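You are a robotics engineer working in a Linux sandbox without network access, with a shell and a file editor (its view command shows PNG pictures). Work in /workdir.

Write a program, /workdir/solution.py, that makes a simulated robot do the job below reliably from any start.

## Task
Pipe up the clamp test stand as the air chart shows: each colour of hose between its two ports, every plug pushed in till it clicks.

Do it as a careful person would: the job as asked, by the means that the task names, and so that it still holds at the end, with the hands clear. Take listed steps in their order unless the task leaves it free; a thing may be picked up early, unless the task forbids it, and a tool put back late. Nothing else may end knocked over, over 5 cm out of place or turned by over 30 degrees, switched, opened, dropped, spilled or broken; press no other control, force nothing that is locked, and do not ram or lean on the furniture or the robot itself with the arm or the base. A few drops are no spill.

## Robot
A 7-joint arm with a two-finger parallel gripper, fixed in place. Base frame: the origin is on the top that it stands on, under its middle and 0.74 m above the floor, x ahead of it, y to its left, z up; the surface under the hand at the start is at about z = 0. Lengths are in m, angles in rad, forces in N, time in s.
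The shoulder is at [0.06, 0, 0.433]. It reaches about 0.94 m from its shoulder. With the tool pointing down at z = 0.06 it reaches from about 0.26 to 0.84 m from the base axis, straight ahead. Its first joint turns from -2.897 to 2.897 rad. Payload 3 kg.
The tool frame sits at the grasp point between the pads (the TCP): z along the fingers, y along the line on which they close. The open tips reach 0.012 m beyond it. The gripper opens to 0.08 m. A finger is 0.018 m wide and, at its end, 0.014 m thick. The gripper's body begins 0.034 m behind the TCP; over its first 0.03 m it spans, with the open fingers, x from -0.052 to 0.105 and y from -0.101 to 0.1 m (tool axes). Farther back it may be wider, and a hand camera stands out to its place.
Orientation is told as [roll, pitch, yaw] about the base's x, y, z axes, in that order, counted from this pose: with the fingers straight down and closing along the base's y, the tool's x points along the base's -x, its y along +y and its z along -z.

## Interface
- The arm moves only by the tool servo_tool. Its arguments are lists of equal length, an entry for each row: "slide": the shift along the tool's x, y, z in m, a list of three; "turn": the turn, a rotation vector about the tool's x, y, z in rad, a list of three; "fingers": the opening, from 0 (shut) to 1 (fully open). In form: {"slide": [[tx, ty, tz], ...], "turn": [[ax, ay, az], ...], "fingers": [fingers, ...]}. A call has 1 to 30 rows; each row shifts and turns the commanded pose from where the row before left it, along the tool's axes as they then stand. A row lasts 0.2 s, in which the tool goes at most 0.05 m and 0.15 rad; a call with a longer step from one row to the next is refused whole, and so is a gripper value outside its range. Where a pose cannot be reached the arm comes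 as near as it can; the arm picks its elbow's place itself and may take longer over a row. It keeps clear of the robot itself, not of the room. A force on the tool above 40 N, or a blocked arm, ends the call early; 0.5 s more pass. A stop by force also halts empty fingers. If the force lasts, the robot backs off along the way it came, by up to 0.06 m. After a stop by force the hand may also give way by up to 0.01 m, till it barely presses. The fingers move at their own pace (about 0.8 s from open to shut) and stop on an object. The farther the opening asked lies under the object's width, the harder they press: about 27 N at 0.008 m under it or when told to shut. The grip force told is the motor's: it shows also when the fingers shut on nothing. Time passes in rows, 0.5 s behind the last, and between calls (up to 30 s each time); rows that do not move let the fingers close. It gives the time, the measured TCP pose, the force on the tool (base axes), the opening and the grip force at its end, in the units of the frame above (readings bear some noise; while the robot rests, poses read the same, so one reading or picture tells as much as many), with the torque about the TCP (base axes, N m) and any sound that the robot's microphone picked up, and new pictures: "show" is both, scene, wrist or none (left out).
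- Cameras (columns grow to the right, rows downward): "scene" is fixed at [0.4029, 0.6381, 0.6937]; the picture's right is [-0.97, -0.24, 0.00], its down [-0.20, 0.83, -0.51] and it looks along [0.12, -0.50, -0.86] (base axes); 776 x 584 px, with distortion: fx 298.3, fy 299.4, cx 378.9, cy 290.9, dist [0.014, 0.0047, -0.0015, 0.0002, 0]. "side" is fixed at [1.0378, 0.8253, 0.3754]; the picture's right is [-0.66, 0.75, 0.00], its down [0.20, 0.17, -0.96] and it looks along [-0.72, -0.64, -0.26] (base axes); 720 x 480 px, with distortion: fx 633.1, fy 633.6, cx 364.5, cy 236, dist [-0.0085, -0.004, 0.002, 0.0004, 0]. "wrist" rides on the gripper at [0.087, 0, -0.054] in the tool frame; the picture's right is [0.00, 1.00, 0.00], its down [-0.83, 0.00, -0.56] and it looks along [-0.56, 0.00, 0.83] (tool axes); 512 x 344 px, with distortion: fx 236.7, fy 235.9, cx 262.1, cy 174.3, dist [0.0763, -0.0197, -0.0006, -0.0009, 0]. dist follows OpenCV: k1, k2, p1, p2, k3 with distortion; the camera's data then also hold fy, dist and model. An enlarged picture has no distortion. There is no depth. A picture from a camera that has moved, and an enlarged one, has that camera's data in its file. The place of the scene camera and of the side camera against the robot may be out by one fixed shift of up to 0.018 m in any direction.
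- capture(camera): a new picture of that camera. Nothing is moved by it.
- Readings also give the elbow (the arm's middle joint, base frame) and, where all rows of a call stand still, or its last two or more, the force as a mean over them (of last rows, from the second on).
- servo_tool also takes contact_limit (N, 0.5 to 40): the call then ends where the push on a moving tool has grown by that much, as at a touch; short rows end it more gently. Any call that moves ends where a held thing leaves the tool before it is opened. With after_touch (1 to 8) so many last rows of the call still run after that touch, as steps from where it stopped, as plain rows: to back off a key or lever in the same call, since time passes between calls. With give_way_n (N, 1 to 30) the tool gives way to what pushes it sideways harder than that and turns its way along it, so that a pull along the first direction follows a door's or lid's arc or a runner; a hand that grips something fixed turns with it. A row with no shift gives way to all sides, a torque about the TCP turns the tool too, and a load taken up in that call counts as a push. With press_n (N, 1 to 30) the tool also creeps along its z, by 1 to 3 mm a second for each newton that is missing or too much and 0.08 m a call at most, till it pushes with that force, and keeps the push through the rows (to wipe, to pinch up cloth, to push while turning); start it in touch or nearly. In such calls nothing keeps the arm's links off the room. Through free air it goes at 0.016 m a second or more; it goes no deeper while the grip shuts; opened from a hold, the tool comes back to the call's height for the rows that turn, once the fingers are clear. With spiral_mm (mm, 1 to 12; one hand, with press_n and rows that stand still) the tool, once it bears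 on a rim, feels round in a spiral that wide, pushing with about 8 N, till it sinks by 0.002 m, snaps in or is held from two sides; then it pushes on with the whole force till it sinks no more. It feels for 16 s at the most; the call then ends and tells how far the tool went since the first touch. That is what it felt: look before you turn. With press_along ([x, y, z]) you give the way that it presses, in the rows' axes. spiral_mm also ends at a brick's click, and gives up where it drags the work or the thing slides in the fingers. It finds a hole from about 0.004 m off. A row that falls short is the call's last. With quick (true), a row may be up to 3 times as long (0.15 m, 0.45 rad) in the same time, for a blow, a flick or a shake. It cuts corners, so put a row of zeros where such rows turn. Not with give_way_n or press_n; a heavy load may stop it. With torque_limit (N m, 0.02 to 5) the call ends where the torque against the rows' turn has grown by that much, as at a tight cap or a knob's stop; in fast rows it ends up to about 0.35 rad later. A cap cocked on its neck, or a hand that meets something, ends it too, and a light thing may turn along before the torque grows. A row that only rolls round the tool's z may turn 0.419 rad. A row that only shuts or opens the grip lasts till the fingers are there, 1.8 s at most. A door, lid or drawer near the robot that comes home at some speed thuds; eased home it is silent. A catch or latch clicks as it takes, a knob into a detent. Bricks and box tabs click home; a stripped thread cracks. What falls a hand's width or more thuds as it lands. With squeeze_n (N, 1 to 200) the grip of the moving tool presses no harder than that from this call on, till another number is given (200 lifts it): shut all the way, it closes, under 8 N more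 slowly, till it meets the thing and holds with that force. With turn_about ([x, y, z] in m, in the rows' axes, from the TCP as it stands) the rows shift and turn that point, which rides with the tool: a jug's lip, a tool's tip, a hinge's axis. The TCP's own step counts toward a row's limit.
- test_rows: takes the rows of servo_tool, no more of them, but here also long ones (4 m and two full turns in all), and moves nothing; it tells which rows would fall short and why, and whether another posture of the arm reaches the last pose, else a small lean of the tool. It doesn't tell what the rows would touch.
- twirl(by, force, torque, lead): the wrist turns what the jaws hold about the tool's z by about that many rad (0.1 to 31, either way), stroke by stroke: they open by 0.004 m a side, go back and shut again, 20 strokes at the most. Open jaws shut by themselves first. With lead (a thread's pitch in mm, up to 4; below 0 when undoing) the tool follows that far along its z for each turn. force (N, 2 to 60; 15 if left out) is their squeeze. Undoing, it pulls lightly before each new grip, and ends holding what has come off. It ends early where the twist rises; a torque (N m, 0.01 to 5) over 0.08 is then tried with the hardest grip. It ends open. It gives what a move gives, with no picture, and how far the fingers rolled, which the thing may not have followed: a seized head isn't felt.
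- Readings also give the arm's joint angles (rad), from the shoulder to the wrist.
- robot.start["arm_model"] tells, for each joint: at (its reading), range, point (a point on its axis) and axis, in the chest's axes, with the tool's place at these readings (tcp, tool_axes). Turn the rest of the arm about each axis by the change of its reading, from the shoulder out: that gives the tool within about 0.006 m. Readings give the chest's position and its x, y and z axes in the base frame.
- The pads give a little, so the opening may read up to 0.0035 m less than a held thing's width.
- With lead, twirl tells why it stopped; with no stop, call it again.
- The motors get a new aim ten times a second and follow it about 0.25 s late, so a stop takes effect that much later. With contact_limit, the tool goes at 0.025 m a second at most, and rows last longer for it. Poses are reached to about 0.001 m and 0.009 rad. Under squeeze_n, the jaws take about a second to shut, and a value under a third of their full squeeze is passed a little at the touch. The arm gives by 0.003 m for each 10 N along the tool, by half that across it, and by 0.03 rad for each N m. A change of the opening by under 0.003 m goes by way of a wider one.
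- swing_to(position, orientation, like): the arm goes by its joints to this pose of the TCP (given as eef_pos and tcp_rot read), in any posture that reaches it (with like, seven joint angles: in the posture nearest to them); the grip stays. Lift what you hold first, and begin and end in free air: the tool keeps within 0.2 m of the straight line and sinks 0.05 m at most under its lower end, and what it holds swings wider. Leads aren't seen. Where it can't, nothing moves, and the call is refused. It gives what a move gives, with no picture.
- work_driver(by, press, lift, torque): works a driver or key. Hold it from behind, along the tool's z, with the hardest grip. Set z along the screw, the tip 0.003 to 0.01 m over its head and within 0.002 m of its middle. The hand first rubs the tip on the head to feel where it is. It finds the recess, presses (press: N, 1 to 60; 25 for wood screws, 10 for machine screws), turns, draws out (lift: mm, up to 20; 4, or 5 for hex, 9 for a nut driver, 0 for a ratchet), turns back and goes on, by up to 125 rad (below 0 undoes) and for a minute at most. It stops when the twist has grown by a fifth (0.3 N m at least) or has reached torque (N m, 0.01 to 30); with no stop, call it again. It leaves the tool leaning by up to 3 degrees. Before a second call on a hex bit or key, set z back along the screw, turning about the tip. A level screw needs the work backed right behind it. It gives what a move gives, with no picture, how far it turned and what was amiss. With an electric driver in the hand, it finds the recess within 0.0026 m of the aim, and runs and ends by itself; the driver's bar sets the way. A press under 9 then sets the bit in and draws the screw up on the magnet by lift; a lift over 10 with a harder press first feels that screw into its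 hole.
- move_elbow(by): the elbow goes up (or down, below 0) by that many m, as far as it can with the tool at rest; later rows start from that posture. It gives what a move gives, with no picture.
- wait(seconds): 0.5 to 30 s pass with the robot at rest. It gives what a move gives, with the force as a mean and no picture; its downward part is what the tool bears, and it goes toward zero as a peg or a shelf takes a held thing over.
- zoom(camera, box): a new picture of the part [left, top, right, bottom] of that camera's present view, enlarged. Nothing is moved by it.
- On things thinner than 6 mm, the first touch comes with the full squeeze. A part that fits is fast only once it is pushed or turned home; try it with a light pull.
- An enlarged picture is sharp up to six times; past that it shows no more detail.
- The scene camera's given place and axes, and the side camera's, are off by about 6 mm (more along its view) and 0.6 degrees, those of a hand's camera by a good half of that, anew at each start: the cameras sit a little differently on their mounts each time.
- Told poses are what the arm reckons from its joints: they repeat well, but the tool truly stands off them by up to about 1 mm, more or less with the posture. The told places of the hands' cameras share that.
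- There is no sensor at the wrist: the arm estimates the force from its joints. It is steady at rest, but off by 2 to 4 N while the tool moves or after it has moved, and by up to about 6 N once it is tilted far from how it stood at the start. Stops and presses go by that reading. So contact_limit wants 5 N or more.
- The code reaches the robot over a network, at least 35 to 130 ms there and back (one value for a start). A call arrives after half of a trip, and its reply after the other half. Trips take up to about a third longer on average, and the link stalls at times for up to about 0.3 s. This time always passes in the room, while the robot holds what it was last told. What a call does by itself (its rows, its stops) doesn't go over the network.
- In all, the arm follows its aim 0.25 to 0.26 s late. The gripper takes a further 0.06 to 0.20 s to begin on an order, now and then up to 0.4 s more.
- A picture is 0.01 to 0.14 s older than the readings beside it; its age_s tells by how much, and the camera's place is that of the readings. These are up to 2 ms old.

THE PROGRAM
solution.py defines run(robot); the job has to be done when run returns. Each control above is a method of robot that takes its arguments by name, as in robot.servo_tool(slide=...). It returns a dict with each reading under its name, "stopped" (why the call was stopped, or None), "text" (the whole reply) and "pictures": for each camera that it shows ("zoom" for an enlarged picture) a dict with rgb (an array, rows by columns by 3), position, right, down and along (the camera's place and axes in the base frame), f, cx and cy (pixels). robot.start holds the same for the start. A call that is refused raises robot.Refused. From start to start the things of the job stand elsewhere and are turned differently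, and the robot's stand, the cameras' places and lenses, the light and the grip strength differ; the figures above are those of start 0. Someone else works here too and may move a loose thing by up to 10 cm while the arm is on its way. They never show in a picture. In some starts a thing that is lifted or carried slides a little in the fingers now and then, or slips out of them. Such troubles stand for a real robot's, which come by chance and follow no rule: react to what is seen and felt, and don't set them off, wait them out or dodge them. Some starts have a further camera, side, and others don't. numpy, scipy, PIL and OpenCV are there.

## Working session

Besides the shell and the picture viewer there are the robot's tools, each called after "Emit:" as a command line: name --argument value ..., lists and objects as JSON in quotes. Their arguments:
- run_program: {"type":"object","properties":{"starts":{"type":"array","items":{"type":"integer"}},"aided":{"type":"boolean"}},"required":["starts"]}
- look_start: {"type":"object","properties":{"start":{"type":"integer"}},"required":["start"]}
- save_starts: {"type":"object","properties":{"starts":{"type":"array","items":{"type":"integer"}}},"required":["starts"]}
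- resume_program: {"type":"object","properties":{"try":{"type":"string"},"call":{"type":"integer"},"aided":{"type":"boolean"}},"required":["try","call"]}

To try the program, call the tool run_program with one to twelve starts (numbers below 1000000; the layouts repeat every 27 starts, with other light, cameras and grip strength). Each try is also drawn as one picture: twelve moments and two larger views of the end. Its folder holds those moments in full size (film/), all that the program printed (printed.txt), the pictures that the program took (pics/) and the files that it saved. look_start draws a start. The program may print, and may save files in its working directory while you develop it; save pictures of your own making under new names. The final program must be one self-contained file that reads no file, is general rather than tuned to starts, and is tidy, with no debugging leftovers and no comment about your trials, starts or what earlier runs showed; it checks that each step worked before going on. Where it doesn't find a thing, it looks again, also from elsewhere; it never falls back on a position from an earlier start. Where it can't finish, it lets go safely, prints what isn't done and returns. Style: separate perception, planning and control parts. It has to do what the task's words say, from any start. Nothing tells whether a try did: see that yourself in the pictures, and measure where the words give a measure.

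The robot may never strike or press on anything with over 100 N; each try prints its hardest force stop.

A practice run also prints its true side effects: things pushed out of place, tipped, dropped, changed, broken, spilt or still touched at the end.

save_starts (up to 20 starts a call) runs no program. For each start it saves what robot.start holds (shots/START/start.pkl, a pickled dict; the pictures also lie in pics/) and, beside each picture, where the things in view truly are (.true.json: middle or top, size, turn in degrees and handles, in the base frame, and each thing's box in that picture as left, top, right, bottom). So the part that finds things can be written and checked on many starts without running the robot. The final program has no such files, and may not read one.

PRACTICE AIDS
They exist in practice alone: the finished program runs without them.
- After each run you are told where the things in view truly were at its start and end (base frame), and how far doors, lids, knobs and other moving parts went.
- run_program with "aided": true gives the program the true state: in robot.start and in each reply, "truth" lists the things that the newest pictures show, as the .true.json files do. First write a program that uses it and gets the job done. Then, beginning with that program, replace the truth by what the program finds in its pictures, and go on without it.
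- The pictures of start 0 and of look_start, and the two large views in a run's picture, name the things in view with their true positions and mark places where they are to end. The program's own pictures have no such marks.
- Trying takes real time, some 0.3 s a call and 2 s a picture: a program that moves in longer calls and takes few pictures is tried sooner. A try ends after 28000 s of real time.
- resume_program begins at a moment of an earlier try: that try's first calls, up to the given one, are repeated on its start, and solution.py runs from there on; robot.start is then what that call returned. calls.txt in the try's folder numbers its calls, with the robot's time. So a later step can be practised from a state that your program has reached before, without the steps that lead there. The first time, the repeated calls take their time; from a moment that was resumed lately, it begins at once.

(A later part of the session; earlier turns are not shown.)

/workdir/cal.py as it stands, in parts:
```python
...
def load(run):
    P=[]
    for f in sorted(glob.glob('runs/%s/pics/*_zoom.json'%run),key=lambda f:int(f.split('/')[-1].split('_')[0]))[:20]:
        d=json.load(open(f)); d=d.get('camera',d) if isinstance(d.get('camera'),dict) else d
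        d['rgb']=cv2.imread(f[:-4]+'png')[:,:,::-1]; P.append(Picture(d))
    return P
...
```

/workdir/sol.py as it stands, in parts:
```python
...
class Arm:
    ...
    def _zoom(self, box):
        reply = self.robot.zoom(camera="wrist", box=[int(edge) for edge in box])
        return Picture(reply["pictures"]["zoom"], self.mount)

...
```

```bash
cd /workdir && sed -n 1360,1850p solution.py
```

```text
        way += [(end, SWEEP_LOW) for end in ends] + [(ends[-1], SIGHT_HEIGHT), (0.0, SIGHT_HEIGHT)]
        return [station(*place) for place in way if has_room(*place)]

    def way_to_draw_out(self, grasp, landing):
        """Poses by which a pinched hose's end is lifted, hung over the landing place and laid down."""
        begun = bool(self.hoses[grasp.colour].ports)
        height = max(grasp.hold.tail + 0.04, 0.14)
        heading = nearest_turn(landing.pose.heading + grasp.turn, grasp.pose.heading)
        over = self.aloft(landing.plug.point(PLUG_HALF), heading, height)
        low = replace(over, tip=landing.plug.point(PLUG_HALF - grasp.hold.tail) + UP * 0.023)
        lifted = self.aloft(grasp.pose.tip, grasp.pose.heading, max(height, 0.2 * begun))
        way = [grasp.pose.shifted(UP * 0.08), lifted, over, low]
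        if begun:
            reach = 0.9 * (WHOLE_LENGTH - grasp.hold.tail) - 0.03
            way[1:] = [tethered(pose, grasp.hold.root, reach) for pose in way[1:]]
        return way[:1] + [self.rooms[grasp.colour].raised_clear(pose) for pose in way[1:]]


def tethered(pose, root, reach):
    offset = pose.tip - root
    return replace(pose, tip=root + offset * min(1, reach / np.linalg.norm(offset)))


# =============================================================================
# Control
# =============================================================================

class Setback(Exception):
    """A step did not work; the job goes on from a new look at the bench."""


class Arm:
    """Moves the hand and takes pictures with its camera."""

    def __init__(self, robot):
        self.robot = robot
        self.reading = robot.start
        self.kinematics = Kinematics(robot.start)
        self.lens = Picture(robot.start["pictures"]["wrist"])
        self.aim = self.measured()
        self.camera_axes = self.aim.axes.T @ self.lens.told.axes
        self.opening = FULL_OPENING
        self.mount = np.zeros(6)
        self.holding = None         # the least width of what is held
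        self.clicked = False

    def measured(self):
        turn = Rotation.from_euler("xyz", self.reading["tcp_rot"]).as_matrix()
        return Frame(np.array(self.reading["eef_pos"], float), turn @ TOOL_DOWN)

    @property
    def angles(self):
        return np.array(self.reading["joint angles"])

    @property
    def pose(self):
        return self.kinematics.pose_of(self.aim, self.angles)

    @property
    def force(self):
        return np.array(self.reading["ft_force"])

    def _move(self, control, goal, **arguments):
        """Run a control that takes the tool to a goal; True if it got there."""
        try:
            self.reading = control(**arguments)
        except self.robot.Refused:
            return False
        heard = [line for line in self.reading["text"].splitlines() if "heard" in line]
        self.clicked |= any(sound in line for line in heard for sound in ("snap", "click"))
        here = self.measured()
        arrived = (not self.reading["stopped"] and np.linalg.norm(here.origin - goal.origin) < 0.012
                   and np.linalg.norm(here.axes - goal.axes) < 0.1)
        self.aim = goal if arrived else here
        if self.holding and self.reading["grip_width"] < self.holding:
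            self.holding = None
            raise Setback("it slipped out of the fingers")
        return arrived

    def glide(self, goal, speed=0.1, rest=0, **options):
        """Take the tool straight to a frame; False if something stopped it."""
        shift = goal.origin - self.aim.origin
        turn = Rotation.from_matrix(self.aim.axes.T @ goal.axes).as_rotvec()
        count = int(min(max(np.linalg.norm(shift) / speed / 0.2, np.linalg.norm(turn) / 0.12) + 1, 30 - rest))
        slides = [shift / count @ self.aim.axes @ rotation(turn * k / count) for k in range(count)]
        still = [[0.0, 0.0, 0.0]] * rest
        return self._move(self.robot.servo_tool, goal, slide=[slide.tolist() for slide in slides] + still,
                          turn=[(turn / count).tolist()] * count + still,
                          fingers=[self.opening / FULL_OPENING] * (count + rest), **options)

    def shift(self, by, **options):
        return self.glide(self.aim.shifted(by), **options)

    def creep(self, rise, most, wanted):
        """Go up or down in short steps for as long as that is wanted."""
        for _ in range(most):
            if not wanted():
                break
            self.shift(UP * rise, speed=0.008)

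    def stay(self, rows=1):
        return self.glide(self.aim, rest=rows - 1)

    def set_opening(self, width):
        self.opening, self.holding = width, None
        return self.stay(2)

    def grip(self, frame):
        """Lower the fingers gently, ease off if they touch, and shut them; gives the width that they hold."""
        before = self.force[2]
        if not self.glide(frame, speed=0.01, contact_limit=10) or self.force[2] > before + 3:
            self.shift(UP * 0.0007)
        if self.aim.origin[2] > frame.origin[2] + 0.005:
            raise Setback("something is in the way of the fingers")
        if not self.set_opening(0.0):
            self.shift(UP * 0.001, rest=3)
        return self.reading["grip_width"]

    def _swing(self, angles, splits=4):
        """Go to a posture; with a hose in the hand, the robot may take only short swings."""
        places, axes = self.kinematics.forward(angles[None])[:2]
        turn = Rotation.from_matrix(axes[0] @ TOOL_DOWN)
        before = self.reading
        arrived = self._move(self.robot.swing_to, Frame(places[0], turn.as_matrix() @ TOOL_DOWN),
                             position=places[0].tolist(), orientation=turn.as_euler("xyz").tolist(),
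                             like=angles.tolist())
        if self.reading is before:
            return splits > 0 and all(self._swing(part, splits - 1) for part in ((self.angles + angles) / 2, angles))
        if self.reading["stopped"]:
            raise Setback("the arm was stopped on its way")
        return arrived

    def travel(self, pose, above=0.0, via=()):
        """Go to a pose, or that far above it, in its best posture and by way of other poses."""
        (last,), (margin,) = self.kinematics.solve([pose], above)
        goal = pose.shifted(UP * above)
        if margin < 0:
            raise Setback("a pose is out of reach")
        for angles in self.kinematics.route(self.angles, last, [self.pose, *via, goal]):
            self._swing(angles)
        if not self._swing(last):
            raise Setback("the arm found no way")

    def _zoom(self, box):
        reply = self.robot.zoom(camera="wrist", box=[int(edge) for edge in box])
        return Picture(reply["pictures"]["zoom"], self.mount)

    def wide_pictures(self, eye, heading, lean):
        """All that the camera sees past the fingers from there, in six enlarged tiles."""
        self.travel(pose_with_eye(eye, heading, lean))
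        self.stay()
        return [self._zoom((x, y, x + 182, y + 123)) for x in (0, 165, 330) for y in (0, 118)]

    def close_picture(self, points, border):
        """An enlarged picture of these points with a border (m) round them."""
        self.lens.told = Frame(self.aim.to_base(HAND_CAMERA), self.aim.axes @ self.camera_axes)
        self.lens.remount(self.mount)
        pixels = self.lens.project(points)
        size = np.array(self.lens.rgb.shape[1::-1])
        span = np.ptp(pixels, axis=0) + 2 * border * self.lens.scale(np.mean(points, 0))
        span = size * np.clip((span / size).max(), 1 / 6, 0.9)
        corner = np.clip((pixels.min(0) + pixels.max(0) - span) / 2, 0, size - span)
        return self._zoom((*corner, *(corner + span)))


# Places for the camera: (eye, heading, lean), about the searched spot or in the stand's frame.
SEARCH_VIEWS = (((-0.12, 0.0, 0.42), 180, 20), ((0.0, 0.04, 0.42), 270, 32), ((0.16, -0.02, 0.42), 360, 24))
VALVE_VIEWS = (((-0.04, 0.02, 0.22), 180, 15), ((0.06, 0.02, 0.22), 360, 15))
CHART_VIEWS = (((0.0, 0.10, 0.36), 270, 78), ((0.10, 0.06, 0.34), 265, 75), ((-0.08, 0.06, 0.34), 275, 75))
BENCH_VIEWS = (((-0.07, 0.03, 0.52), 270, 22), ((0.11, 0.03, 0.52), 270, 22), ((0.0, 0.21, 0.52), 270, 40))
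VIEW_SHIFTS = ((0.0, 0.0, 0.0), (0.05, 0.03, -0.03), (0.02, 0.06, 0.04))

# How firmly a fit keeps to what is known: shifts along, and turns about, the camera's axes.
LYING = (50, 50, 400, 20, 3, 3)
LOOSELY_HELD = (100, 100, 100, 8, 8, 8)
STILL_HELD = (300, 300, 6000, 200, 8, 30)
FIXED = (300, 600, 2500, 1e4, 1e4, 1e4)

# A picture tells least about a plug's distance from the camera, so that is varied when it meets the rim.
DEPTH_GUESSES = (0.0, 0.0017, -0.0017, 0.0033, -0.0033)
# Strokes of the plug, along the hand's heading, that clear a port of a hose; a springy hose needs long ones.
SWEEPS = ((0.0, 0.014, -0.014), (0.022, -0.05), (-0.022, 0.05), (0.03, -0.07), (-0.03, 0.07))
SHEDDING_TURNS = (-80, 80, -130, 130)
PUSH = 16                   # more than a click takes, and too little to squash a hose under the plug
MOST_THRUSTS = 8
MOST_STEPS = 40


def needed(choice, what):
    if choice is None:
        raise Setback(f"there is no {what}")
    return choice


class Job:
    """Runs the whole job, one grasp at a time, with a new look before each."""

    def __init__(self, robot):
        self.arm = Arm(robot)
        self.stand = self.cast = self.piping = self.finder = self.planner = None
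        self.latched = set()        # ports whose plug has clicked in
        self.tried = []             # grasps that brought no plug home since the last one did
        self.held = None            # the plug in the hand, in the tool's frame

    # ---- looking ------------------------------------------------------------

    def find_stand(self):
        arm = self.arm
        for side in (15, 30, 5, 45):
            spot = 0.47 * heading_vector(float(side))
            pictures = [picture for eye, heading, lean in SEARCH_VIEWS
                        for picture in arm.wide_pictures(spot + eye, heading, lean)]
            found = locate_stand(pictures)
            if found:
                break
        else:
            raise Setback("the test stand was not found")
        self.stand, arm.mount = found
        arm.kinematics.stand = self.stand
        self.cast = colour_cast(pictures, self.stand)
        for eye, heading, lean in VALVE_VIEWS:
            pose = pose_with_eye(self.stand.to_base(eye), heading, lean)
            arm.travel(pose, via=[arm.pose.at_height(CARRY_HEIGHT), pose.at_height(CARRY_HEIGHT)])
            arm.stay()
            pictures.append(arm.close_picture(self.stand.to_base(PORT_TOPS[:5]), 0.02))
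        self.stand, arm.mount = locate_stand(pictures) or found
        arm.shift(UP * 0.1)

    def view(self, eye, heading, lean):
        return View(self.arm.wide_pictures(self.stand.to_base(eye), heading, lean), self.cast)

    def find_piping(self):
        for place in CHART_VIEWS:
            self.piping = read_chart(self.view(*place))
            if self.piping:
                self.finder = HoseFinder(self.stand, self.piping)
                return
        raise Setback("the air chart could not be read")

    def survey(self, shift):
        views = [self.view(np.add(eye, shift), *turn) for eye, *turn in BENCH_VIEWS]
        self.latched -= self.finder.open_ports(views)
        self.planner = Planner(self.arm.kinematics, self.stand, self.piping, self.finder.find(views, self.latched))

    def plug_fitter(self, plug, border):
        return EdgeFitter(self.arm.close_picture(plug.point(np.array([-PLUG_HALF, PLUG_HALF])), border), plug_edges)

    def examine_lying(self, plug, colour):
        """The exact pose of a plug under the hand."""
        fitter = self.plug_fitter(plug, 0.012)
        plug, quality = fitter.fit(variants(plug, yaws=range(-15, 16, 3), rolls=(0, 30)), 0.009, LYING, keep=6)
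        if quality < 0.45 or collar_colour(fitter.picture, plug, self.cast) != colour:
            raise Setback("the plug is not where it was seen")
        return plug

    def examine_held(self, fitter, trust):
        """Measure how the plug sits in the fingers; it counts as moved if that fits better by `trust`."""
        tool = self.arm.aim
        kept, kept_quality = fitter.fit([self.held.carried_by(tool)], 0.001, STILL_HELD)
        guesses = variants(between_pads(self.held).carried_by(tool), pitches=range(-24, 25, 8),
                           rolls=(0, 15, 30, 45), lifts=(0.0, -0.0035, 0.0035))
        moved, quality = fitter.fit(guesses, 0.008, LOOSELY_HELD, keep=20)
        if max(quality, kept_quality) < 0.48:
            raise Setback("the plug is not properly in the fingers")
        self.held = (moved if quality > kept_quality + trust else kept).within(tool)

    # ---- taking and laying --------------------------------------------------

    def approach(self, pose):
        self.arm.travel(pose, LOOK_HEIGHT, [pose.at_height(max(CARRY_HEIGHT, pose.tip[2] + 0.1))])

    def take_plug(self, grasp):
        arm = self.arm
        arm.set_opening(0.05)
        self.approach(grasp.pose)
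        arm.stay()
        plug = self.examine_lying(grasp.plug, grasp.colour)
        exact = cheapest([other for other in self.planner.plug_grasps(grasp.colour, plug)
                          if abs(other.pose.heading - grasp.pose.heading) < 45])
        if exact is None:
            raise Setback("there is no room to take the plug")
        arm.opening = PICK_OPENING
        arm.glide(exact.pose.frame.shifted(UP * 0.02), speed=0.04, rest=1)
        if not 0.0115 < arm.grip(exact.pose.frame) < 0.0175:
            raise Setback("the fingers did not close on one plug")
        arm.holding = 0.008
        self.held = between_pads(plug.within(arm.aim))
        arm.shift(UP * 0.07, speed=0.06, rest=1)
        self.examine_held(self.plug_fitter(self.held.carried_by(arm.aim), 0.006), trust=-0.03)

    def take_hose(self, grasp):
        arm = self.arm
        arm.set_opening(grasp.opening)
        self.approach(grasp.pose)
        if arm.grip(grasp.pose.frame) < 0.001:
            raise Setback("the fingers missed the hose")
        arm.holding = 0.0008

    def find_landing(self, *wishes):
        return needed(self.planner.best_landing(*wishes), "place to lay the plug")

    def draw_out(self, grasp):
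        """Bring the end of a pinched hose to the open bench, gently, as it may be caught."""
        begun = self.planner.hoses[grasp.colour].ports
        landing = self.find_landing(grasp.colour, grasp.hold.root, 0.31 if begun else 0.39,
                                    self.stand.origin if begun else grasp.pose.tip)
        for pose in self.planner.way_to_draw_out(grasp, landing):
            self.arm.glide(pose.frame, contact_limit=11)
            if np.linalg.norm(self.arm.force) > 12:
                raise Setback("the hose is caught")

    def lay_out(self, grasp, plug, over):
        """Lift the hose by the held plug, slowly lest it swing, and lay its other plug on the open bench."""
        arm, planner = self.arm, self.planner
        far_end = planner.far_end(grasp.colour, grasp.pose.tip)
        lifted = planner.aloft(0.2 * arm.pose.tip + 0.8 * far_end, over.heading, 0.34)
        arm.travel(lifted, via=[arm.pose.at_height(max(arm.pose.tip[2], 0.16))])
        for share in (0.0, 0.5, 1.0):
            arm.glide(lifted.toward(over, share).at_height(HANG_DROP + 0.05).frame, speed=0.05)
        arm.glide(over.frame.shifted(UP * 0.015), speed=0.03)
        arm.shift(UP * -0.02, speed=0.005)
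        arm.shift(-0.08 * plug.axis - 0.05 * UP, speed=0.04)

    def straighten(self, slack, taut):
        self.arm.travel(slack, via=[self.arm.pose.at_height(0.2)])
        self.arm.glide(taut.frame, rest=4, contact_limit=7)
        self.arm.glide(slack.frame, speed=0.05)

    def set_down(self, grasp):
        """Lay the held plug back on the open bench."""
        arm, planner = self.arm, self.planner
        root = planner.far_end(grasp.colour, grasp.pose.tip)
        pose = self.find_landing(grasp.colour, root, TETHER, self.stand.origin, arm.pose.heading).pose
        between = arm.pose.toward(pose, 0.5)
        arm.travel(pose, LOOK_HEIGHT, [arm.pose.at_height(0.18), planner.aloft(between.tip, between.heading, 0.2),
                                       pose.at_height(0.16)])
        arm.glide(pose.frame.shifted(UP * 0.004), speed=0.008, contact_limit=8)

    def let_go(self):
        """Open the fingers, draw them out backward and raise the hand."""
        arm = self.arm
        self.held = None
        arm.set_opening(min(max(RELEASE_OPENING, arm.reading["grip_width"] + 0.007), FULL_OPENING))
        if arm.pose.lean < -10:
            arm.shift(-0.03 * arm.aim.axes[:, 2], speed=0.04)
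            arm.shift(-0.05 * arm.aim.axes[:, 2])
        arm.shift(UP * max(0.15 - arm.aim.origin[2], 0))
        self.rise_free()

    def rise_free(self):
        """Go up gently; if a hose on a finger holds the hand back, turn both ways till it slips off."""
        arm = self.arm
        top = arm.pose.at_height(max(arm.pose.tip[2], 0.34))
        for pose in [top] + [self.planner.aloft(top.tip, top.heading + turn, 0.36) for turn in SHEDDING_TURNS]:
            arm.glide(pose.frame, contact_limit=8)
            if not arm.reading["stopped"]:
                return
            arm.glide(arm.pose.at_height(max(arm.pose.tip[2] - 0.04, 0.15)).frame)

    # ---- plugging in --------------------------------------------------------

    def sight(self, port, heading):
        """From a picture of both plug and port, the pose that seats the one in the other."""
        arm = self.arm
        arm.stay()
        top = Part(self.planner.port(port), UP, heading_vector(heading))
        picture = arm.close_picture(np.array([top.point(-0.012), arm.aim.to_base(self.held.point(-PLUG_HALF))]), 0.003)
        self.examine_held(EdgeFitter(picture, plug_edges), trust=0.1)
        seen, quality = EdgeFitter(picture, port_edges).fit(neighbours(top, picture), 0.001, FIXED, doubt=40)
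        return seat_pose(self.held, (seen if quality > 0.27 else top).centre, heading)

    def enter(self, seat):
        """Lower the plug's stem into the hole; gives how far over its seat it came to rest."""
        arm = self.arm
        arm.glide(seat.shifted(UP * (STEM + 0.003)), speed=0.02, rest=1)
        arm.glide(seat.shifted(UP * 0.007), speed=0.008, contact_limit=9)
        return arm.measured().origin[2] - seat.origin[2]

    def push_home(self, seat, idle, most):
        """Push till the plug clicks, then on to its shoulder, and ease off by feel so as not to pull it."""
        arm = self.arm
        arm.glide(seat.shifted(UP * -0.002), speed=0.008)
        arm.creep(-0.002, 3, lambda: not arm.clicked and arm.force[2] < idle + most)
        firm = max(idle + 14, arm.force[2] + 2)
        arm.creep(-0.0015, 3, lambda: arm.clicked and arm.force[2] < firm)
        arm.creep(0.0012, 7, lambda: arm.force[2] > idle + 6)

    def insert(self, colour, port, heading):
        """From just over the port, get the plug to click in."""
        arm, planner = self.arm, self.planner
        arm.clicked = False
        misses = jams = 0
        for _ in range(MOST_THRUSTS):
            seat = self.sight(port, heading)
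            seat = seat.shifted(DEPTH_GUESSES[misses % len(DEPTH_GUESSES)] * heading_vector(heading))
            if not planner.is_clear(colour, seat, port, arm.angles):
                raise Setback("the plug has moved too far in the fingers")
            idle = arm.force[2]
            height = self.enter(seat.frame)
            in_hole, on_hose = height < STEM - 0.0026, height > STEM + 0.0012
            if in_hole:
                self.push_home(seat.frame, idle, PUSH + jams)
            if arm.clicked:
                return
            arm.glide(seat.frame.shifted(UP * SIGHT_HEIGHT), speed=0.02)
            if in_hole or on_hose:
                jams = max(jams, int(on_hose))
                for pose in planner.way_to_sweep(colour, seat, port, arm.angles, SWEEPS[jams % len(SWEEPS)]):
                    arm.glide(pose.frame, speed=0.02, contact_limit=9)
                jams += 1
            else:
                misses += 1
        raise Setback(f"the plug did not go into {port}")

    def plug_in(self, grasp):
        """Put the held plug into the next port of its hose."""
        arm, planner, colour = self.arm, self.planner, grasp.colour
        port = planner.ports_to_fill(colour)[0]
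        if planner.hoses[colour].ports:
            pose = needed(planner.second_seat(colour, self.held, port, arm.pose), f"way to {port}")
            poses = planner.straightening(colour, self.held, arm.pose)
            if poses:
                self.straighten(*poses)
            way = planner.way_to_port(colour, arm.pose, pose)
        else:
            pose, plug, over = needed(planner.first_seat(colour, self.held, port), f"way to {port}")
            self.lay_out(grasp, plug, over)
            way = [planner.aloft(plug.point(-0.11), heading, 0.3) for heading in (over.heading, pose.heading)]
        arm.travel(pose, SIGHT_HEIGHT, way + [pose.at_height(0.2)])
        self.insert(colour, port, pose.heading)
        self.latched.add(port)
        self.tried.clear()

    # ---- the whole job ------------------------------------------------------

    def choose(self):
        """Look the bench over, from other places too if need be; None when all is done."""
        for shift in VIEW_SHIFTS:
            self.arm.set_opening(FULL_OPENING)
            try:
                self.survey(shift)
            except Setback as setback:
                print(f"While looking: {setback}.")
                continue
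            if len(self.latched) == len(PORTS):
                return None
            grasp = self.planner.next_grasp(self.tried)
            if grasp:
                return grasp
        raise Setback("no hose that is still to do can be taken")

    def handle(self, grasp):
        self.tried.append(grasp)
        try:
            if grasp.plug:
                self.take_plug(grasp)
                self.plug_in(grasp)
            else:
                self.take_hose(grasp)
                self.draw_out(grasp)
        except Setback as setback:
            print(f"With the {grasp.colour} hose: {setback}.")
            if grasp.plug and self.arm.holding:
                with suppress(Setback):
                    self.set_down(grasp)
        finally:
            self.let_go()

    def work(self):
        self.find_stand()
        self.find_piping()
        for _ in range(MOST_STEPS):
            grasp = self.choose()
            if grasp is None:
                return
            self.handle(grasp)


def run(robot):
    job = Job(robot)
    try:
        job.work()
    except Setback as setback:
        print(f"Stopped: {setback}.")
    missing = [port for port in PORTS if port not in job.latched]
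    print(f"Not done: no plug in {', '.join(missing)}." if missing else "All ten plugs have clicked in.")
```

```bash
cd /workdir && cat > /tmp/unused.py <<'E'
import ast,re,collections
src=open('solution.py').read()
t=ast.parse(src)
words=collections.Counter(re.findall(r'[A-Za-z_]\w*',src))
names=set()
for n in ast.walk(t):
    if isinstance(n,(ast.FunctionDef,ast.ClassDef)): names.add(n.name)
    if isinstance(n,ast.Name) and isinstance(n.ctx,ast.Store): names.add(n.id)
    if isinstance(n,ast.Attribute) and isinstance(n.ctx,ast.Store): names.add(n.attr)
    if isinstance(n,ast.alias): names.add(n.asname or n.name)
    if isinstance(n,ast.arg): names.add(n.arg)
print([n for n in names if words[n]<2])
for f in ast.walk(t):
    if isinstance(f,ast.FunctionDef):
        st={n.id for n in ast.walk(f) if isinstance(n,ast.Name) and isinstance(n.ctx,ast.Store)}|{a.arg for a in f.args.args}
        ld={n.id for n in ast.walk(f) if isinstance(n,ast.Name) and isinstance(n.ctx,ast.Load)}
        u=st-ld-{'_','self'}
        if u: print(f.name,u)
E
python /tmp/unused.py; grep -n -i -E "open\(|truth|debug|imwrite|pickle|start [0-9]|trial|print\(" solution.py
```

```text
[]
737:    def _in_the_open(self, collar):
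748:                if collar is not None and self._credible(collar, colour) and self._in_the_open(collar):
892:        def misfit(trial):
893:            places, axes, *joints = self.forward(trial[None])
894:            return np.concatenate([(places[0] - tip) / 0.015, (axes[0, :, 2] - pointing) / 0.3, trial - angles,
1802:                print(f"While looking: {setback}.")
1821:            print(f"With the {grasp.colour} hose: {setback}.")
1843:        print(f"Stopped: {setback}.")
1845:    print(f"Not done: no plug in {', '.join(missing)}." if missing else "All ten plugs have clicked in.")
```

Emit:
run_program --starts '[206,207,208,209,210,211,212,216,218,219]'

```text
start 206: the program ran to its end; ended at 1086 s after 797 calls; force stops 0; side effects: none; picture: runs/041_start206/film.png
truly, at the start (base frame, m): green air hose middle [0.461, 0.286, 0.004]; green air plug middle [0.68, 0.263, 0.007], turned -96.0 degrees; green air plug middle [0.241, 0.303, 0.007], turned -95.0 degrees; black air hose middle [0.488, 0.362, 0.004]; black air plug middle [0.707, 0.337, 0.007], turned -96.0 degrees; black air plug middle [0.268, 0.38, 0.007], turned -95.0 degrees; red air hose middle [0.301, 0.253, 0.004]; red air plug middle [0.522, 0.263, 0.007], turned -88.0 degrees; red air plug middle [0.081, 0.25, 0.007], turned -89.0 degrees; yellow air hose middle [0.645, 0.211, 0.004]; yellow air plug middle [0.863, 0.178, 0.007], turned -97.0 degrees; yellow air plug middle [0.427, 0.239, 0.007], turned -97.0 degrees; blue air hose middle [0.467, 0.22, 0.004]; blue air plug middle [0.686, 0.226, 0.007], turned -79.0 degrees; blue air plug middle [0.247, 0.237, 0.007], turned -94.0 degrees
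truly, at the end (base frame, m): green air hose middle [0.353, 0.086, 0.075]; green air plug middle [0.327, 0.066, 0.08], turned -35.0 degrees; green air plug middle [0.438, 0.127, 0.068], turned 60.0 degrees; black air hose middle [0.624, 0.09, 0.078]; black air plug middle [0.48, 0.127, 0.068], turned 58.0 degrees; black air plug middle [0.712, 0.041, 0.08], turned 27.0 degrees; red air hose middle [0.685, 0.129, 0.096]; red air plug middle [0.692, 0.133, 0.068], turned 117.0 degrees; red air plug middle [0.564, 0.127, 0.068], turned 16.0 degrees; yellow air hose middle [0.26, 0.117, 0.104]; yellow air plug middle [0.396, 0.127, 0.068], turned -128.0 degrees; yellow air plug middle [0.238, 0.066, 0.08], turned -179.0 degrees; blue air hose middle [0.589, 0.045, 0.074]; blue air plug middle [0.522, 0.127, 0.068], turned 180.0 degrees; blue air plug middle [0.623, 0.041, 0.08], turned 170.0 degrees
With the black hose: the plug has moved too far in the fingers.
All ten plugs have clicked in.

start 207: the program ran to its end; ended at 1113 s after 812 calls; force stops 0; side effects: none; picture: runs/041_start207/film.png
truly, at the start (base frame, m): green air hose middle [0.363, 0.365, 0.004]; green air plug middle [0.584, 0.374, 0.007], turned -87.0 degrees; green air plug middle [0.143, 0.35, 0.007], turned -87.0 degrees; black air hose middle [0.556, 0.277, 0.004]; black air plug middle [0.775, 0.271, 0.007], turned -94.0 degrees; black air plug middle [0.341, 0.241, 0.007], turned -73.0 degrees; red air hose middle [0.436, 0.312, 0.004]; red air plug middle [0.655, 0.338, 0.007], turned -83.0 degrees; red air plug middle [0.217, 0.288, 0.007], turned -85.0 degrees; yellow air hose middle [0.589, 0.228, 0.004]; yellow air plug middle [0.809, 0.221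, 0.007], turned -91.0 degrees; yellow air plug middle [0.368, 0.228, 0.007], turned -88.0 degrees; blue air hose middle [0.405, 0.255, 0.004]; blue air plug middle [0.625, 0.27, 0.007], turned -87.0 degrees; blue air plug middle [0.184, 0.247, 0.007], turned -87.0 degrees
truly, at the end (base frame, m): green air hose middle [0.336, 0.101, 0.088]; green air plug middle [0.327, 0.066, 0.08], turned -64.0 degrees; green air plug middle [0.438, 0.127, 0.068], turned 27.0 degrees; black air hose middle [0.632, 0.092, 0.092]; black air plug middle [0.712, 0.041, 0.08], turned 34.0 degrees; black air plug middle [0.48, 0.127, 0.068], turned 137.0 degrees; red air hose middle [0.664, 0.145, 0.068]; red air plug middle [0.692, 0.133, 0.068], turned 85.0 degrees; red air plug middle [0.564, 0.127, 0.068], turned 80.0 degrees; yellow air hose middle [0.27, 0.095, 0.077]; yellow air plug middle [0.238, 0.066, 0.08], turned -89.0 degrees; yellow air plug middle [0.396, 0.127, 0.068], turned -80.0 degrees; blue air hose middle [0.572, 0.037, 0.074]; blue air plug middle [0.522, 0.127, 0.068], turned 138.0 degrees; blue air plug middle [0.623, 0.041, 0.08], turned 168.0 degrees
All ten plugs have clicked in.

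start 208: the program ran to its end; ended at 1017 s after 818 calls; force stops 0; side effects: none; picture: runs/041_start208/film.png
truly, at the start (base frame, m): green air hose middle [0.354, 0.313, 0.004]; green air plug middle [0.574, 0.299, 0.007], turned -93.0 degrees; green air plug middle [0.134, 0.32, 0.007], turned -92.0 degrees; black air hose middle [0.498, 0.236, 0.003]; black air plug middle [0.715, 0.255, 0.007], turned -91.0 degrees; black air plug middle [0.286, 0.181, 0.007], turned -81.0 degrees; red air hose middle [0.395, 0.233, 0.004]; red air plug middle [0.612, 0.207, 0.007], turned -89.0 degrees; red air plug middle [0.18, 0.236, 0.007], turned -75.0 degrees; yellow air hose middle [0.585, 0.189, 0.004]; yellow air plug middle [0.805, 0.191, 0.007], turned -89.0 degrees; yellow air plug middle [0.364, 0.182, 0.007], turned -88.0 degrees; blue air hose middle [0.396, 0.158, 0.004]; blue air plug middle [0.616, 0.156, 0.007], turned -91.0 degrees; blue air plug middle [0.175, 0.165, 0.007], turned -92.0 degrees; air chart middle [0.401, -0.196, 0.133], turned 172.0 degrees
truly, at the end (base frame, m): green air hose middle [0.333, 0.026, 0.093]; green air plug middle [0.327, 0.016, 0.08], turned -61.0 degrees; green air plug middle [0.438, 0.077, 0.068], turned -32.0 degrees; black air hose middle [0.637, 0.051, 0.091]; black air plug middle [0.712, -0.009, 0.08], turned 33.0 degrees; black air plug middle [0.48, 0.077, 0.068], turned -164.0 degrees; red air hose middle [0.607, 0.018, 0.134]; red air plug middle [0.564, 0.077, 0.068], turned 21.0 degrees; red air plug middle [0.692, 0.083, 0.068], turned 100.0 degrees; yellow air hose middle [0.276, 0.045, 0.071]; yellow air plug middle [0.396, 0.077, 0.068], turned 63.0 degrees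; yellow air plug middle [0.238, 0.016, 0.08], turned 150.0 degrees; blue air hose middle [0.522, -0.011, 0.135]; blue air plug middle [0.522, 0.077, 0.068], turned 20.0 degrees; blue air plug middle [0.623, -0.009, 0.08], turned 87.0 degrees
All ten plugs have clicked in.

start 209: the program ran to its end; ended at 1312 s after 987 calls; force stops 0; side effects: none; picture: runs/041_start209/film.png
truly, at the start (base frame, m): green air hose middle [0.314, 0.379, 0.004]; green air plug middle [0.534, 0.392, 0.007], turned -88.0 degrees; green air plug middle [0.094, 0.36, 0.007], turned -85.0 degrees; black air hose middle [0.476, 0.403, 0.004]; black air plug middle [0.696, 0.383, 0.007], turned -95.0 degrees; black air plug middle [0.256, 0.417, 0.007], turned -94.0 degrees; red air hose middle [0.417, 0.326, 0.004]; red air plug middle [0.638, 0.322, 0.007], turned -90.0 degrees; red air plug middle [0.197, 0.336, 0.007], turned -92.0 degrees; yellow air hose middle [0.496, 0.307, 0.004]; yellow air plug middle [0.717, 0.316, 0.007], turned -86.0 degrees; yellow air plug middle [0.276, 0.292, 0.007], turned -87.0 degrees; blue air hose middle [0.304, 0.259, 0.004]; blue air plug middle [0.524, 0.256, 0.007], turned -91.0 degrees; blue air plug middle [0.083, 0.267, 0.007], turned -92.0 degrees
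truly, at the end (base frame, m): green air hose middle [0.296, 0.149, 0.092]; green air plug middle [0.277, 0.116, 0.08], turned -65.0 degrees; green air plug middle [0.388, 0.177, 0.068], turned 29.0 degrees; black air hose middle [0.586, 0.15, 0.089]; black air plug middle [0.662, 0.091, 0.08], turned 34.0 degrees; black air plug middle [0.43, 0.177, 0.068], turned -164.0 degrees; red air hose middle [0.558, 0.125, 0.113]; red air plug middle [0.642, 0.183, 0.068], turned 94.0 degrees; red air plug middle [0.514, 0.177, 0.068], turned -157.0 degrees; yellow air hose middle [0.24, 0.159, 0.078]; yellow air plug middle [0.346, 0.177, 0.068], turned 95.0 degrees; yellow air plug middle [0.188, 0.116, 0.08], turned 91.0 degrees; blue air hose middle [0.473, 0.101, 0.121]; blue air plug middle [0.573, 0.091, 0.08], turned 88.0 degrees; blue air plug middle [0.472, 0.177, 0.068], turned 24.0 degrees
With the yellow hose: the plug is not properly in the fingers.
With the blue hose: the plug is not properly in the fingers.
With the red hose: the plug has moved too far in the fingers.
All ten plugs have clicked in.

start 210: the program ran to its end; ended at 979 s after 768 calls; force stops 0; side effects: none; picture: runs/041_start210/film.png
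truly, at the start (base frame, m): green air hose middle [0.378, 0.326, 0.004]; green air plug middle [0.599, 0.337, 0.007], turned -87.0 degrees; green air plug middle [0.158, 0.311, 0.007], turned -87.0 degrees; black air hose middle [0.572, 0.33, 0.004]; black air plug middle [0.786, 0.277, 0.007], turned -103.0 degrees; black air plug middle [0.357, 0.377, 0.007], turned -103.0 degrees; red air hose middle [0.362, 0.261, 0.004]; red air plug middle [0.582, 0.252, 0.007], turned -94.0 degrees; red air plug middle [0.141, 0.27, 0.007], turned -92.0 degrees; yellow air hose middle [0.612, 0.23, 0.005]; yellow air plug middle [0.831, 0.202, 0.007], turned -96.0 degrees; yellow air plug middle [0.4, 0.282, 0.007], turned -115.0 degrees; blue air hose middle [0.426, 0.244, 0.004]; blue air plug middle [0.644, 0.274, 0.007], turned -84.0 degrees; blue air plug middle [0.207, 0.22, 0.007], turned -84.0 degrees
truly, at the end (base frame, m): green air hose middle [0.335, 0.087, 0.091]; green air plug middle [0.327, 0.066, 0.08], turned -37.0 degrees; green air plug middle [0.438, 0.127, 0.068], turned -28.0 degrees; black air hose middle [0.633, 0.092, 0.093]; black air plug middle [0.48, 0.127, 0.068], turned -83.0 degrees; black air plug middle [0.712, 0.041, 0.08], turned -87.0 degrees; red air hose middle [0.666, 0.117, 0.085]; red air plug middle [0.564, 0.127, 0.068], turned -159.0 degrees; red air plug middle [0.692, 0.133, 0.068], turned 169.0 degrees; yellow air hose middle [0.274, 0.093, 0.08]; yellow air plug middle [0.396, 0.127, 0.068], turned 49.0 degrees; yellow air plug middle [0.238, 0.066, 0.08], turned 151.0 degrees; blue air hose middle [0.521, 0.044, 0.132]; blue air plug middle [0.522, 0.128, 0.068], turned -99.0 degrees; blue air plug middle [0.623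, 0.041, 0.08], turned 118.0 degrees
All ten plugs have clicked in.

start 211: the program ran to its end; ended at 983 s after 776 calls; force stops 0; side effects: none; picture: runs/041_start211/film.png
truly, at the start (base frame, m): green air hose middle [0.265, 0.392, 0.004]; green air plug middle [0.486, 0.397, 0.007], turned -88.0 degrees; green air plug middle [0.045, 0.381, 0.007], turned -88.0 degrees; black air hose middle [0.603, 0.354, 0.004]; black air plug middle [0.824, 0.357, 0.007], turned -89.0 degrees; black air plug middle [0.383, 0.344, 0.007], turned -88.0 degrees; red air hose middle [0.364, 0.332, 0.004]; red air plug middle [0.585, 0.326, 0.007], turned -92.0 degrees; red air plug middle [0.144, 0.344, 0.007], turned -93.0 degrees; yellow air hose middle [0.48, 0.287, 0.004]; yellow air plug middle [0.7, 0.274, 0.007], turned -93.0 degrees; yellow air plug middle [0.259, 0.294, 0.007], turned -92.0 degrees; blue air hose middle [0.318, 0.265, 0.004]; blue air plug middle [0.538, 0.259, 0.007], turned -92.0 degrees; blue air plug middle [0.098, 0.277, 0.007], turned -93.0 degrees
truly, at the end (base frame, m): green air hose middle [0.283, 0.128, 0.092]; green air plug middle [0.277, 0.116, 0.08], turned -64.0 degrees; green air plug middle [0.388, 0.177, 0.068], turned -31.0 degrees; black air hose middle [0.58, 0.14, 0.08]; black air plug middle [0.662, 0.091, 0.08], turned 33.0 degrees; black air plug middle [0.43, 0.177, 0.068], turned -165.0 degrees; red air hose middle [0.549, 0.124, 0.085]; red air plug middle [0.642, 0.183, 0.068], turned -21.0 degrees; red air plug middle [0.514, 0.177, 0.068], turned -141.0 degrees; yellow air hose middle [0.269, 0.142, 0.092]; yellow air plug middle [0.346, 0.177, 0.068], turned 82.0 degrees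; yellow air plug middle [0.188, 0.116, 0.08], turned 164.0 degrees; blue air hose middle [0.501, 0.158, 0.087]; blue air plug middle [0.472, 0.177, 0.068], turned -106.0 degrees; blue air plug middle [0.573, 0.091, 0.08], turned 55.0 degrees
All ten plugs have clicked in.

start 212: the program ran to its end; ended at 1280 s after 950 calls; force stops 0; side effects: none; picture: runs/041_start212/film.png
truly, at the start (base frame, m): green air hose middle [0.44, 0.338, 0.004]; green air plug middle [0.66, 0.323, 0.007], turned -93.0 degrees; green air plug middle [0.22, 0.347, 0.007], turned -94.0 degrees; black air hose middle [0.512, 0.366, 0.004]; black air plug middle [0.733, 0.374, 0.007], turned -88.0 degrees; black air plug middle [0.292, 0.354, 0.007], turned -88.0 degrees; red air hose middle [0.312, 0.305, 0.004]; red air plug middle [0.532, 0.305, 0.007], turned -90.0 degrees; red air plug middle [0.091, 0.311, 0.007], turned -91.0 degrees; yellow air hose middle [0.402, 0.276, 0.004]; yellow air plug middle [0.622, 0.269, 0.007], turned -91.0 degrees; yellow air plug middle [0.182, 0.277, 0.007], turned -91.0 degrees; blue air hose middle [0.33, 0.252, 0.004]; blue air plug middle [0.551, 0.255, 0.007], turned -90.0 degrees; blue air plug middle [0.109, 0.255, 0.007], turned -90.0 degrees; air chart middle [0.478, -0.071, 0.133], turned 176.0 degrees
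truly, at the end (base frame, m): green air hose middle [0.272, 0.161, 0.101]; green air plug middle [0.388, 0.177, 0.068], turned 0.0 degrees; green air plug middle [0.277, 0.116, 0.08], turned 178.0 degrees; black air hose middle [0.577, 0.169, 0.08]; black air plug middle [0.662, 0.091, 0.08], turned 33.0 degrees; black air plug middle [0.43, 0.177, 0.068], turned 16.0 degrees; red air hose middle [0.566, 0.114, 0.132]; red air plug middle [0.642, 0.183, 0.068], turned -17.0 degrees; red air plug middle [0.514, 0.177, 0.068], turned -156.0 degrees; yellow air hose middle [0.253, 0.157, 0.087]; yellow air plug middle [0.188, 0.116, 0.08], turned -89.0 degrees; yellow air plug middle [0.346, 0.177, 0.068], turned -27.0 degrees; blue air hose middle [0.484, 0.073, 0.114]; blue air plug middle [0.573, 0.091, 0.08], turned 20.0 degrees; blue air plug middle [0.472, 0.177, 0.068], turned 176.0 degrees
With the green hose: the fingers missed the hose.
With the green hose: the fingers missed the hose.
All ten plugs have clicked in.

start 216: the program ran to its end; ended at 1113 s after 862 calls; force stops 0; side effects: none; picture: runs/041_start216/film.png
truly, at the start (base frame, m): green air hose middle [0.388, 0.358, 0.004]; green air plug middle [0.609, 0.367, 0.007], turned -87.0 degrees; green air plug middle [0.168, 0.343, 0.007], turned -87.0 degrees; black air hose middle [0.412, 0.282, 0.004]; black air plug middle [0.629, 0.319, 0.007], turned -80.0 degrees; black air plug middle [0.196, 0.238, 0.007], turned -79.0 degrees; red air hose middle [0.339, 0.302, 0.004]; red air plug middle [0.559, 0.32, 0.007], turned -85.0 degrees; red air plug middle [0.119, 0.289, 0.007], turned -86.0 degrees; yellow air hose middle [0.54, 0.242, 0.004]; yellow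 air plug middle [0.761, 0.243, 0.007], turned -89.0 degrees; yellow air plug middle [0.32, 0.234, 0.007], turned -88.0 degrees; blue air hose middle [0.301, 0.217, 0.004]; blue air plug middle [0.522, 0.211, 0.007], turned -92.0 degrees; blue air plug middle [0.081, 0.23, 0.007], turned -93.0 degrees
truly, at the end (base frame, m): green air hose middle [0.326, 0.072, 0.1]; green air plug middle [0.277, 0.066, 0.08], turned -64.0 degrees; green air plug middle [0.388, 0.127, 0.068], turned 29.0 degrees; black air hose middle [0.587, 0.099, 0.098]; black air plug middle [0.662, 0.041, 0.08], turned 25.0 degrees; black air plug middle [0.43, 0.127, 0.068], turned -164.0 degrees; red air hose middle [0.542, 0.077, 0.095]; red air plug middle [0.642, 0.133, 0.068], turned -47.0 degrees; red air plug middle [0.514, 0.127, 0.068], turned -166.0 degrees; yellow air hose middle [0.272, 0.092, 0.093]; yellow air plug middle [0.188, 0.066, 0.08], turned -62.0 degrees; yellow air plug middle [0.346, 0.127, 0.068], turned -109.0 degrees; blue air hose middle [0.577, 0.068, 0.088]; blue air plug middle [0.573, 0.041, 0.08], turned 80.0 degrees; blue air plug middle [0.472, 0.127, 0.068], turned 84.0 degrees
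All ten plugs have clicked in.

start 218: the program ran to its end; ended at 977 s after 755 calls; force stops 0; side effects: none; picture: runs/041_start218/film.png
truly, at the start (base frame, m): green air hose middle [0.288, 0.309, 0.004]; green air plug middle [0.508, 0.331, 0.007], turned -83.0 degrees; green air plug middle [0.07, 0.278, 0.007], turned -84.0 degrees; black air hose middle [0.602, 0.298, 0.004]; black air plug middle [0.822, 0.311, 0.007], turned -88.0 degrees; black air plug middle [0.382, 0.297, 0.007], turned -92.0 degrees; red air hose middle [0.477, 0.275, 0.004]; red air plug middle [0.697, 0.277, 0.007], turned -93.0 degrees; red air plug middle [0.257, 0.26, 0.007], turned -83.0 degrees; yellow air hose middle [0.544, 0.255, 0.004]; yellow air plug middle [0.765, 0.261, 0.007], turned -88.0 degrees; yellow air plug middle [0.324, 0.244, 0.007], turned -88.0 degrees; blue air hose middle [0.417, 0.21, 0.004]; blue air plug middle [0.638, 0.211, 0.007], turned -90.0 degrees; blue air plug middle [0.197, 0.215, 0.007], turned -91.0 degrees; air chart middle [0.597, -0.157, 0.133], turned -175.0 degrees
truly, at the end (base frame, m): green air hose middle [0.333, 0.079, 0.093]; green air plug middle [0.327, 0.066, 0.08], turned -61.0 degrees; green air plug middle [0.438, 0.127, 0.068], turned -5.0 degrees; black air hose middle [0.631, 0.103, 0.08]; black air plug middle [0.712, 0.041, 0.08], turned 119.0 degrees; black air plug middle [0.48, 0.127, 0.068], turned 176.0 degrees; red air hose middle [0.677, 0.115, 0.096]; red air plug middle [0.564, 0.127, 0.068], turned -132.0 degrees; red air plug middle [0.692, 0.133, 0.068], turned 177.0 degrees; yellow air hose middle [0.279, 0.097, 0.079]; yellow air plug middle [0.396, 0.127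, 0.068], turned 57.0 degrees; yellow air plug middle [0.238, 0.066, 0.08], turned 150.0 degrees; blue air hose middle [0.526, 0.031, 0.128]; blue air plug middle [0.522, 0.127, 0.068], turned 85.0 degrees; blue air plug middle [0.623, 0.041, 0.08], turned 87.0 degrees
All ten plugs have clicked in.

start 219: the program ran to its end; ended at 1108 s after 838 calls; force stops 0; side effects: air hose yellow is still touched; picture: runs/041_start219/film.png
truly, at the start (base frame, m): green air hose middle [0.437, 0.319, 0.003]; green air plug middle [0.655, 0.313, 0.007], turned -81.0 degrees; green air plug middle [0.218, 0.339, 0.007], turned -90.0 degrees; black air hose middle [0.642, 0.26, 0.005]; black air plug middle [0.852, 0.209, 0.007], turned -90.0 degrees; black air plug middle [0.432, 0.301, 0.007], turned -84.0 degrees; red air hose middle [0.393, 0.319, 0.005]; red air plug middle [0.608, 0.35, 0.007], turned -94.0 degrees; red air plug middle [0.18, 0.264, 0.007], turned -80.0 degrees; yellow air hose middle [0.579, 0.241, 0.004]; yellow air plug middle [0.797, 0.271, 0.007], turned -79.0 degrees; yellow air plug middle [0.36, 0.244, 0.007], turned -100.0 degrees; blue air hose middle [0.307, 0.219, 0.004]; blue air plug middle [0.527, 0.204, 0.007], turned -94.0 degrees; blue air plug middle [0.087, 0.239, 0.007], turned -95.0 degrees; air chart middle [0.513, -0.124, 0.133], turned 176.0 degrees
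truly, at the end (base frame, m): green air hose middle [0.276, 0.084, 0.087]; green air plug middle [0.388, 0.127, 0.068], turned 20.0 degrees; green air plug middle [0.277, 0.066, 0.08], turned 175.0 degrees; black air hose middle [0.556, 0.045, 0.083]; black air plug middle [0.662, 0.041, 0.08], turned 6.0 degrees; black air plug middle [0.43, 0.127, 0.068], turned -41.0 degrees; red air hose middle [0.63, 0.131, 0.084]; red air plug middle [0.642, 0.133, 0.068], turned 87.0 degrees; red air plug middle [0.514, 0.127, 0.068], turned 24.0 degrees; yellow air hose middle [0.22, 0.14, 0.096]; yellow air plug middle [0.188, 0.066, 0.08], turned -92.0 degrees; yellow air plug middle [0.346, 0.127, 0.068], turned 157.0 degrees; blue air hose middle [0.478, 0.031, 0.123]; blue air plug middle [0.472, 0.127, 0.068], turned 138.0 degrees; blue air plug middle [0.573, 0.041, 0.08], turned 36.0 degrees
With the yellow hose: the plug is not properly in the fingers.
With the black hose: there is no room to take the plug.
All ten plugs have clicked in.
```

View /workdir/runs/041_start219/film.png

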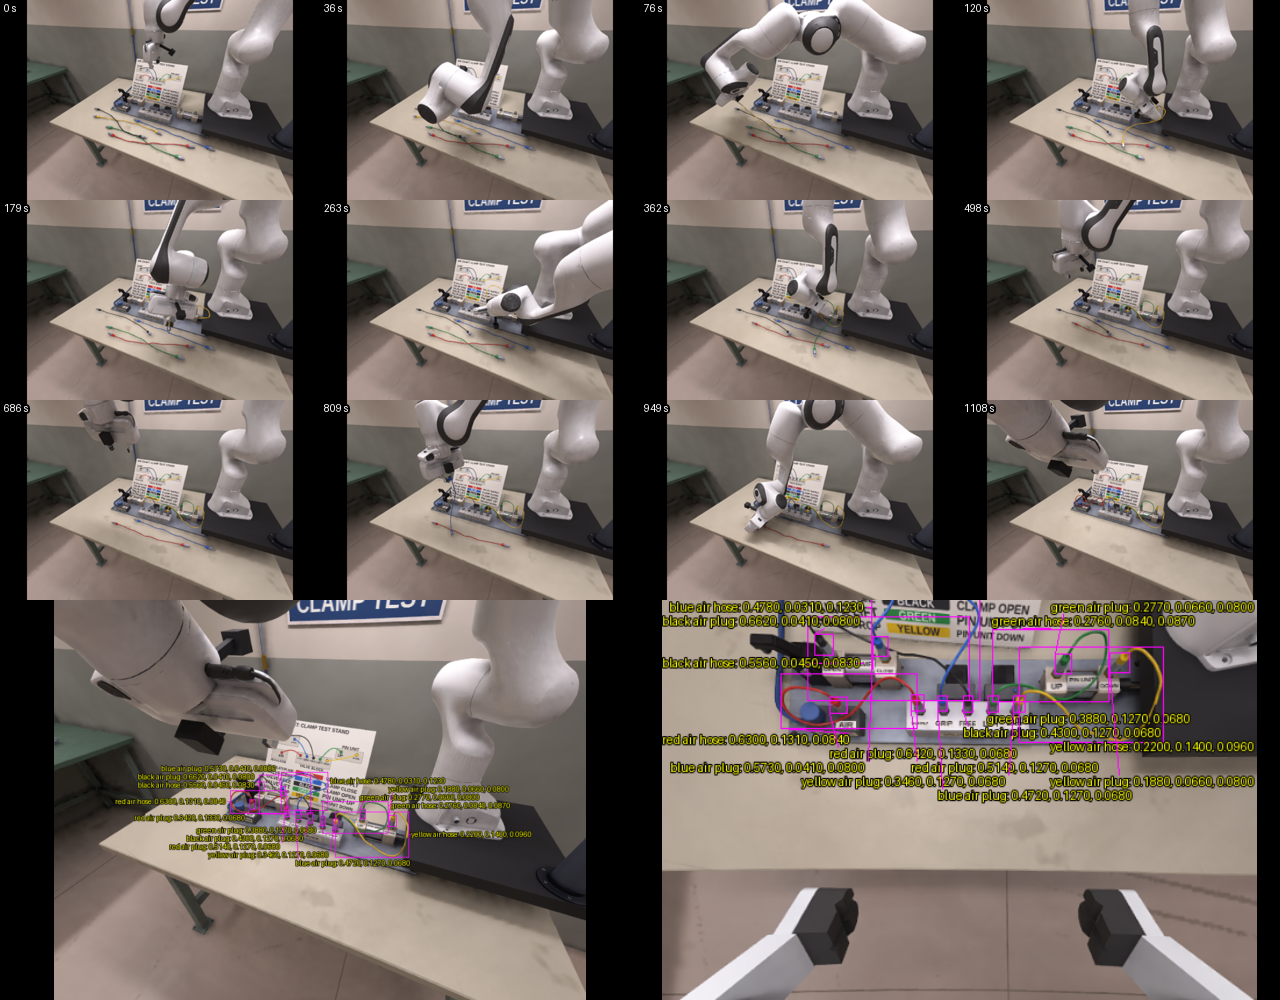

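```bash
cd /workdir && ls runs/041_start219 runs/041_start219/film && ls runs/041_start219/pics | tail -24 && tail -40 runs/041_start219/calls.txt | cut -c1-200; cp -r src src_v11; cp solution.py solution_v11.py
```

```text
runs/041_start219:
calls.txt
film
film.png
pics
printed.txt
solution.py

runs/041_start219/film:
00_0s.png
01_36s.png
02_76s.png
03_120s.png
04_179s.png
05_263s.png
06_362s.png
07_498s.png
08_686s.png
09_809s.png
10_949s.png
11_1108s.png
881_zoom.json
881_zoom.png
882_zoom.json
882_zoom.png
883_zoom.json
883_zoom.png
884_zoom.json
884_zoom.png
885_zoom.json
885_zoom.png
886_zoom.json
886_zoom.png
889_zoom.json
889_zoom.png
890_zoom.json
890_zoom.png
891_zoom.json
891_zoom.png
892_zoom.json
892_zoom.png
893_zoom.json
893_zoom.png
894_zoom.json
894_zoom.png
796 1072.5 s servo_tool
797 1073.3 s servo_tool
798 1074.2 s servo_tool
799 1075.0 s servo_tool
800 1075.8 s servo_tool
801 1076.6 s servo_tool
802 1077.5 s servo_tool
803 1078.3 s servo_tool
804 1079.5 s servo_tool
805 1081.0 s servo_tool
806 1082.2 s servo_tool
807 1083.2 s servo_tool
808 1091.4 s servo_tool
809 1093.1 s servo_tool
810 1095.1 s swing_to
811 1096.9 s swing_to
812 1099.4 s swing_to
813 1100.3 s servo_tool
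814 1100.4 s zoom
815 1100.5 s zoom
816 1100.7 s zoom
817 1100.8 s zoom
818 1101.0 s zoom
819 1101.1 s zoom
820 1103.0 s swing_to
821 1103.9 s servo_tool
822 1104.0 s zoom
823 1104.1 s zoom
824 1104.3 s zoom
825 1104.4 s zoom
826 1104.6 s zoom
827 1104.7 s zoom
828 1106.4 s swing_to
829 1107.2 s servo_tool
830 1107.4 s zoom
831 1107.5 s zoom
832 1107.6 s zoom
833 1107.8 s zoom
834 1107.9 s zoom
835 1108.1 s zoom
```

```bash
cd /workdir && python - <<'E'
import cv2,glob,json,numpy as np
fs=sorted(glob.glob('runs/041_start219/pics/*_zoom.png'),key=lambda s:int(s.split('/')[-1].split('_')[0]))[-18:]
ims=[]
for f in fs:
    j=json.load(open(f.replace('.png','.json')))
    print(f,cv2.imread(f).shape)
sel=[fs[2],fs[5],fs[8],fs[11],fs[14],fs[17]]
ims=[cv2.resize(cv2.imread(f),(640,432)) for f in sel]
cv2.imwrite('v/a.jpg',np.vstack([np.hstack(ims[0::2]),np.hstack(ims[1::2])]))
E
```

```text
runs/041_start219/pics/873_zoom.png (346, 512, 3)
runs/041_start219/pics/874_zoom.png (346, 512, 3)
runs/041_start219/pics/875_zoom.png (346, 512, 3)
runs/041_start219/pics/876_zoom.png (346, 512, 3)
runs/041_start219/pics/877_zoom.png (346, 512, 3)
runs/041_start219/pics/878_zoom.png (346, 512, 3)
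runs/041_start219/pics/881_zoom.png (346, 512, 3)
runs/041_start219/pics/882_zoom.png (346, 512, 3)
runs/041_start219/pics/883_zoom.png (346, 512, 3)
runs/041_start219/pics/884_zoom.png (346, 512, 3)
runs/041_start219/pics/885_zoom.png (346, 512, 3)
runs/041_start219/pics/886_zoom.png (346, 512, 3)
runs/041_start219/pics/889_zoom.png (346, 512, 3)
runs/041_start219/pics/890_zoom.png (346, 512, 3)
runs/041_start219/pics/891_zoom.png (346, 512, 3)
runs/041_start219/pics/892_zoom.png (346, 512, 3)
runs/041_start219/pics/893_zoom.png (346, 512, 3)
runs/041_start219/pics/894_zoom.png (346, 512, 3)
```

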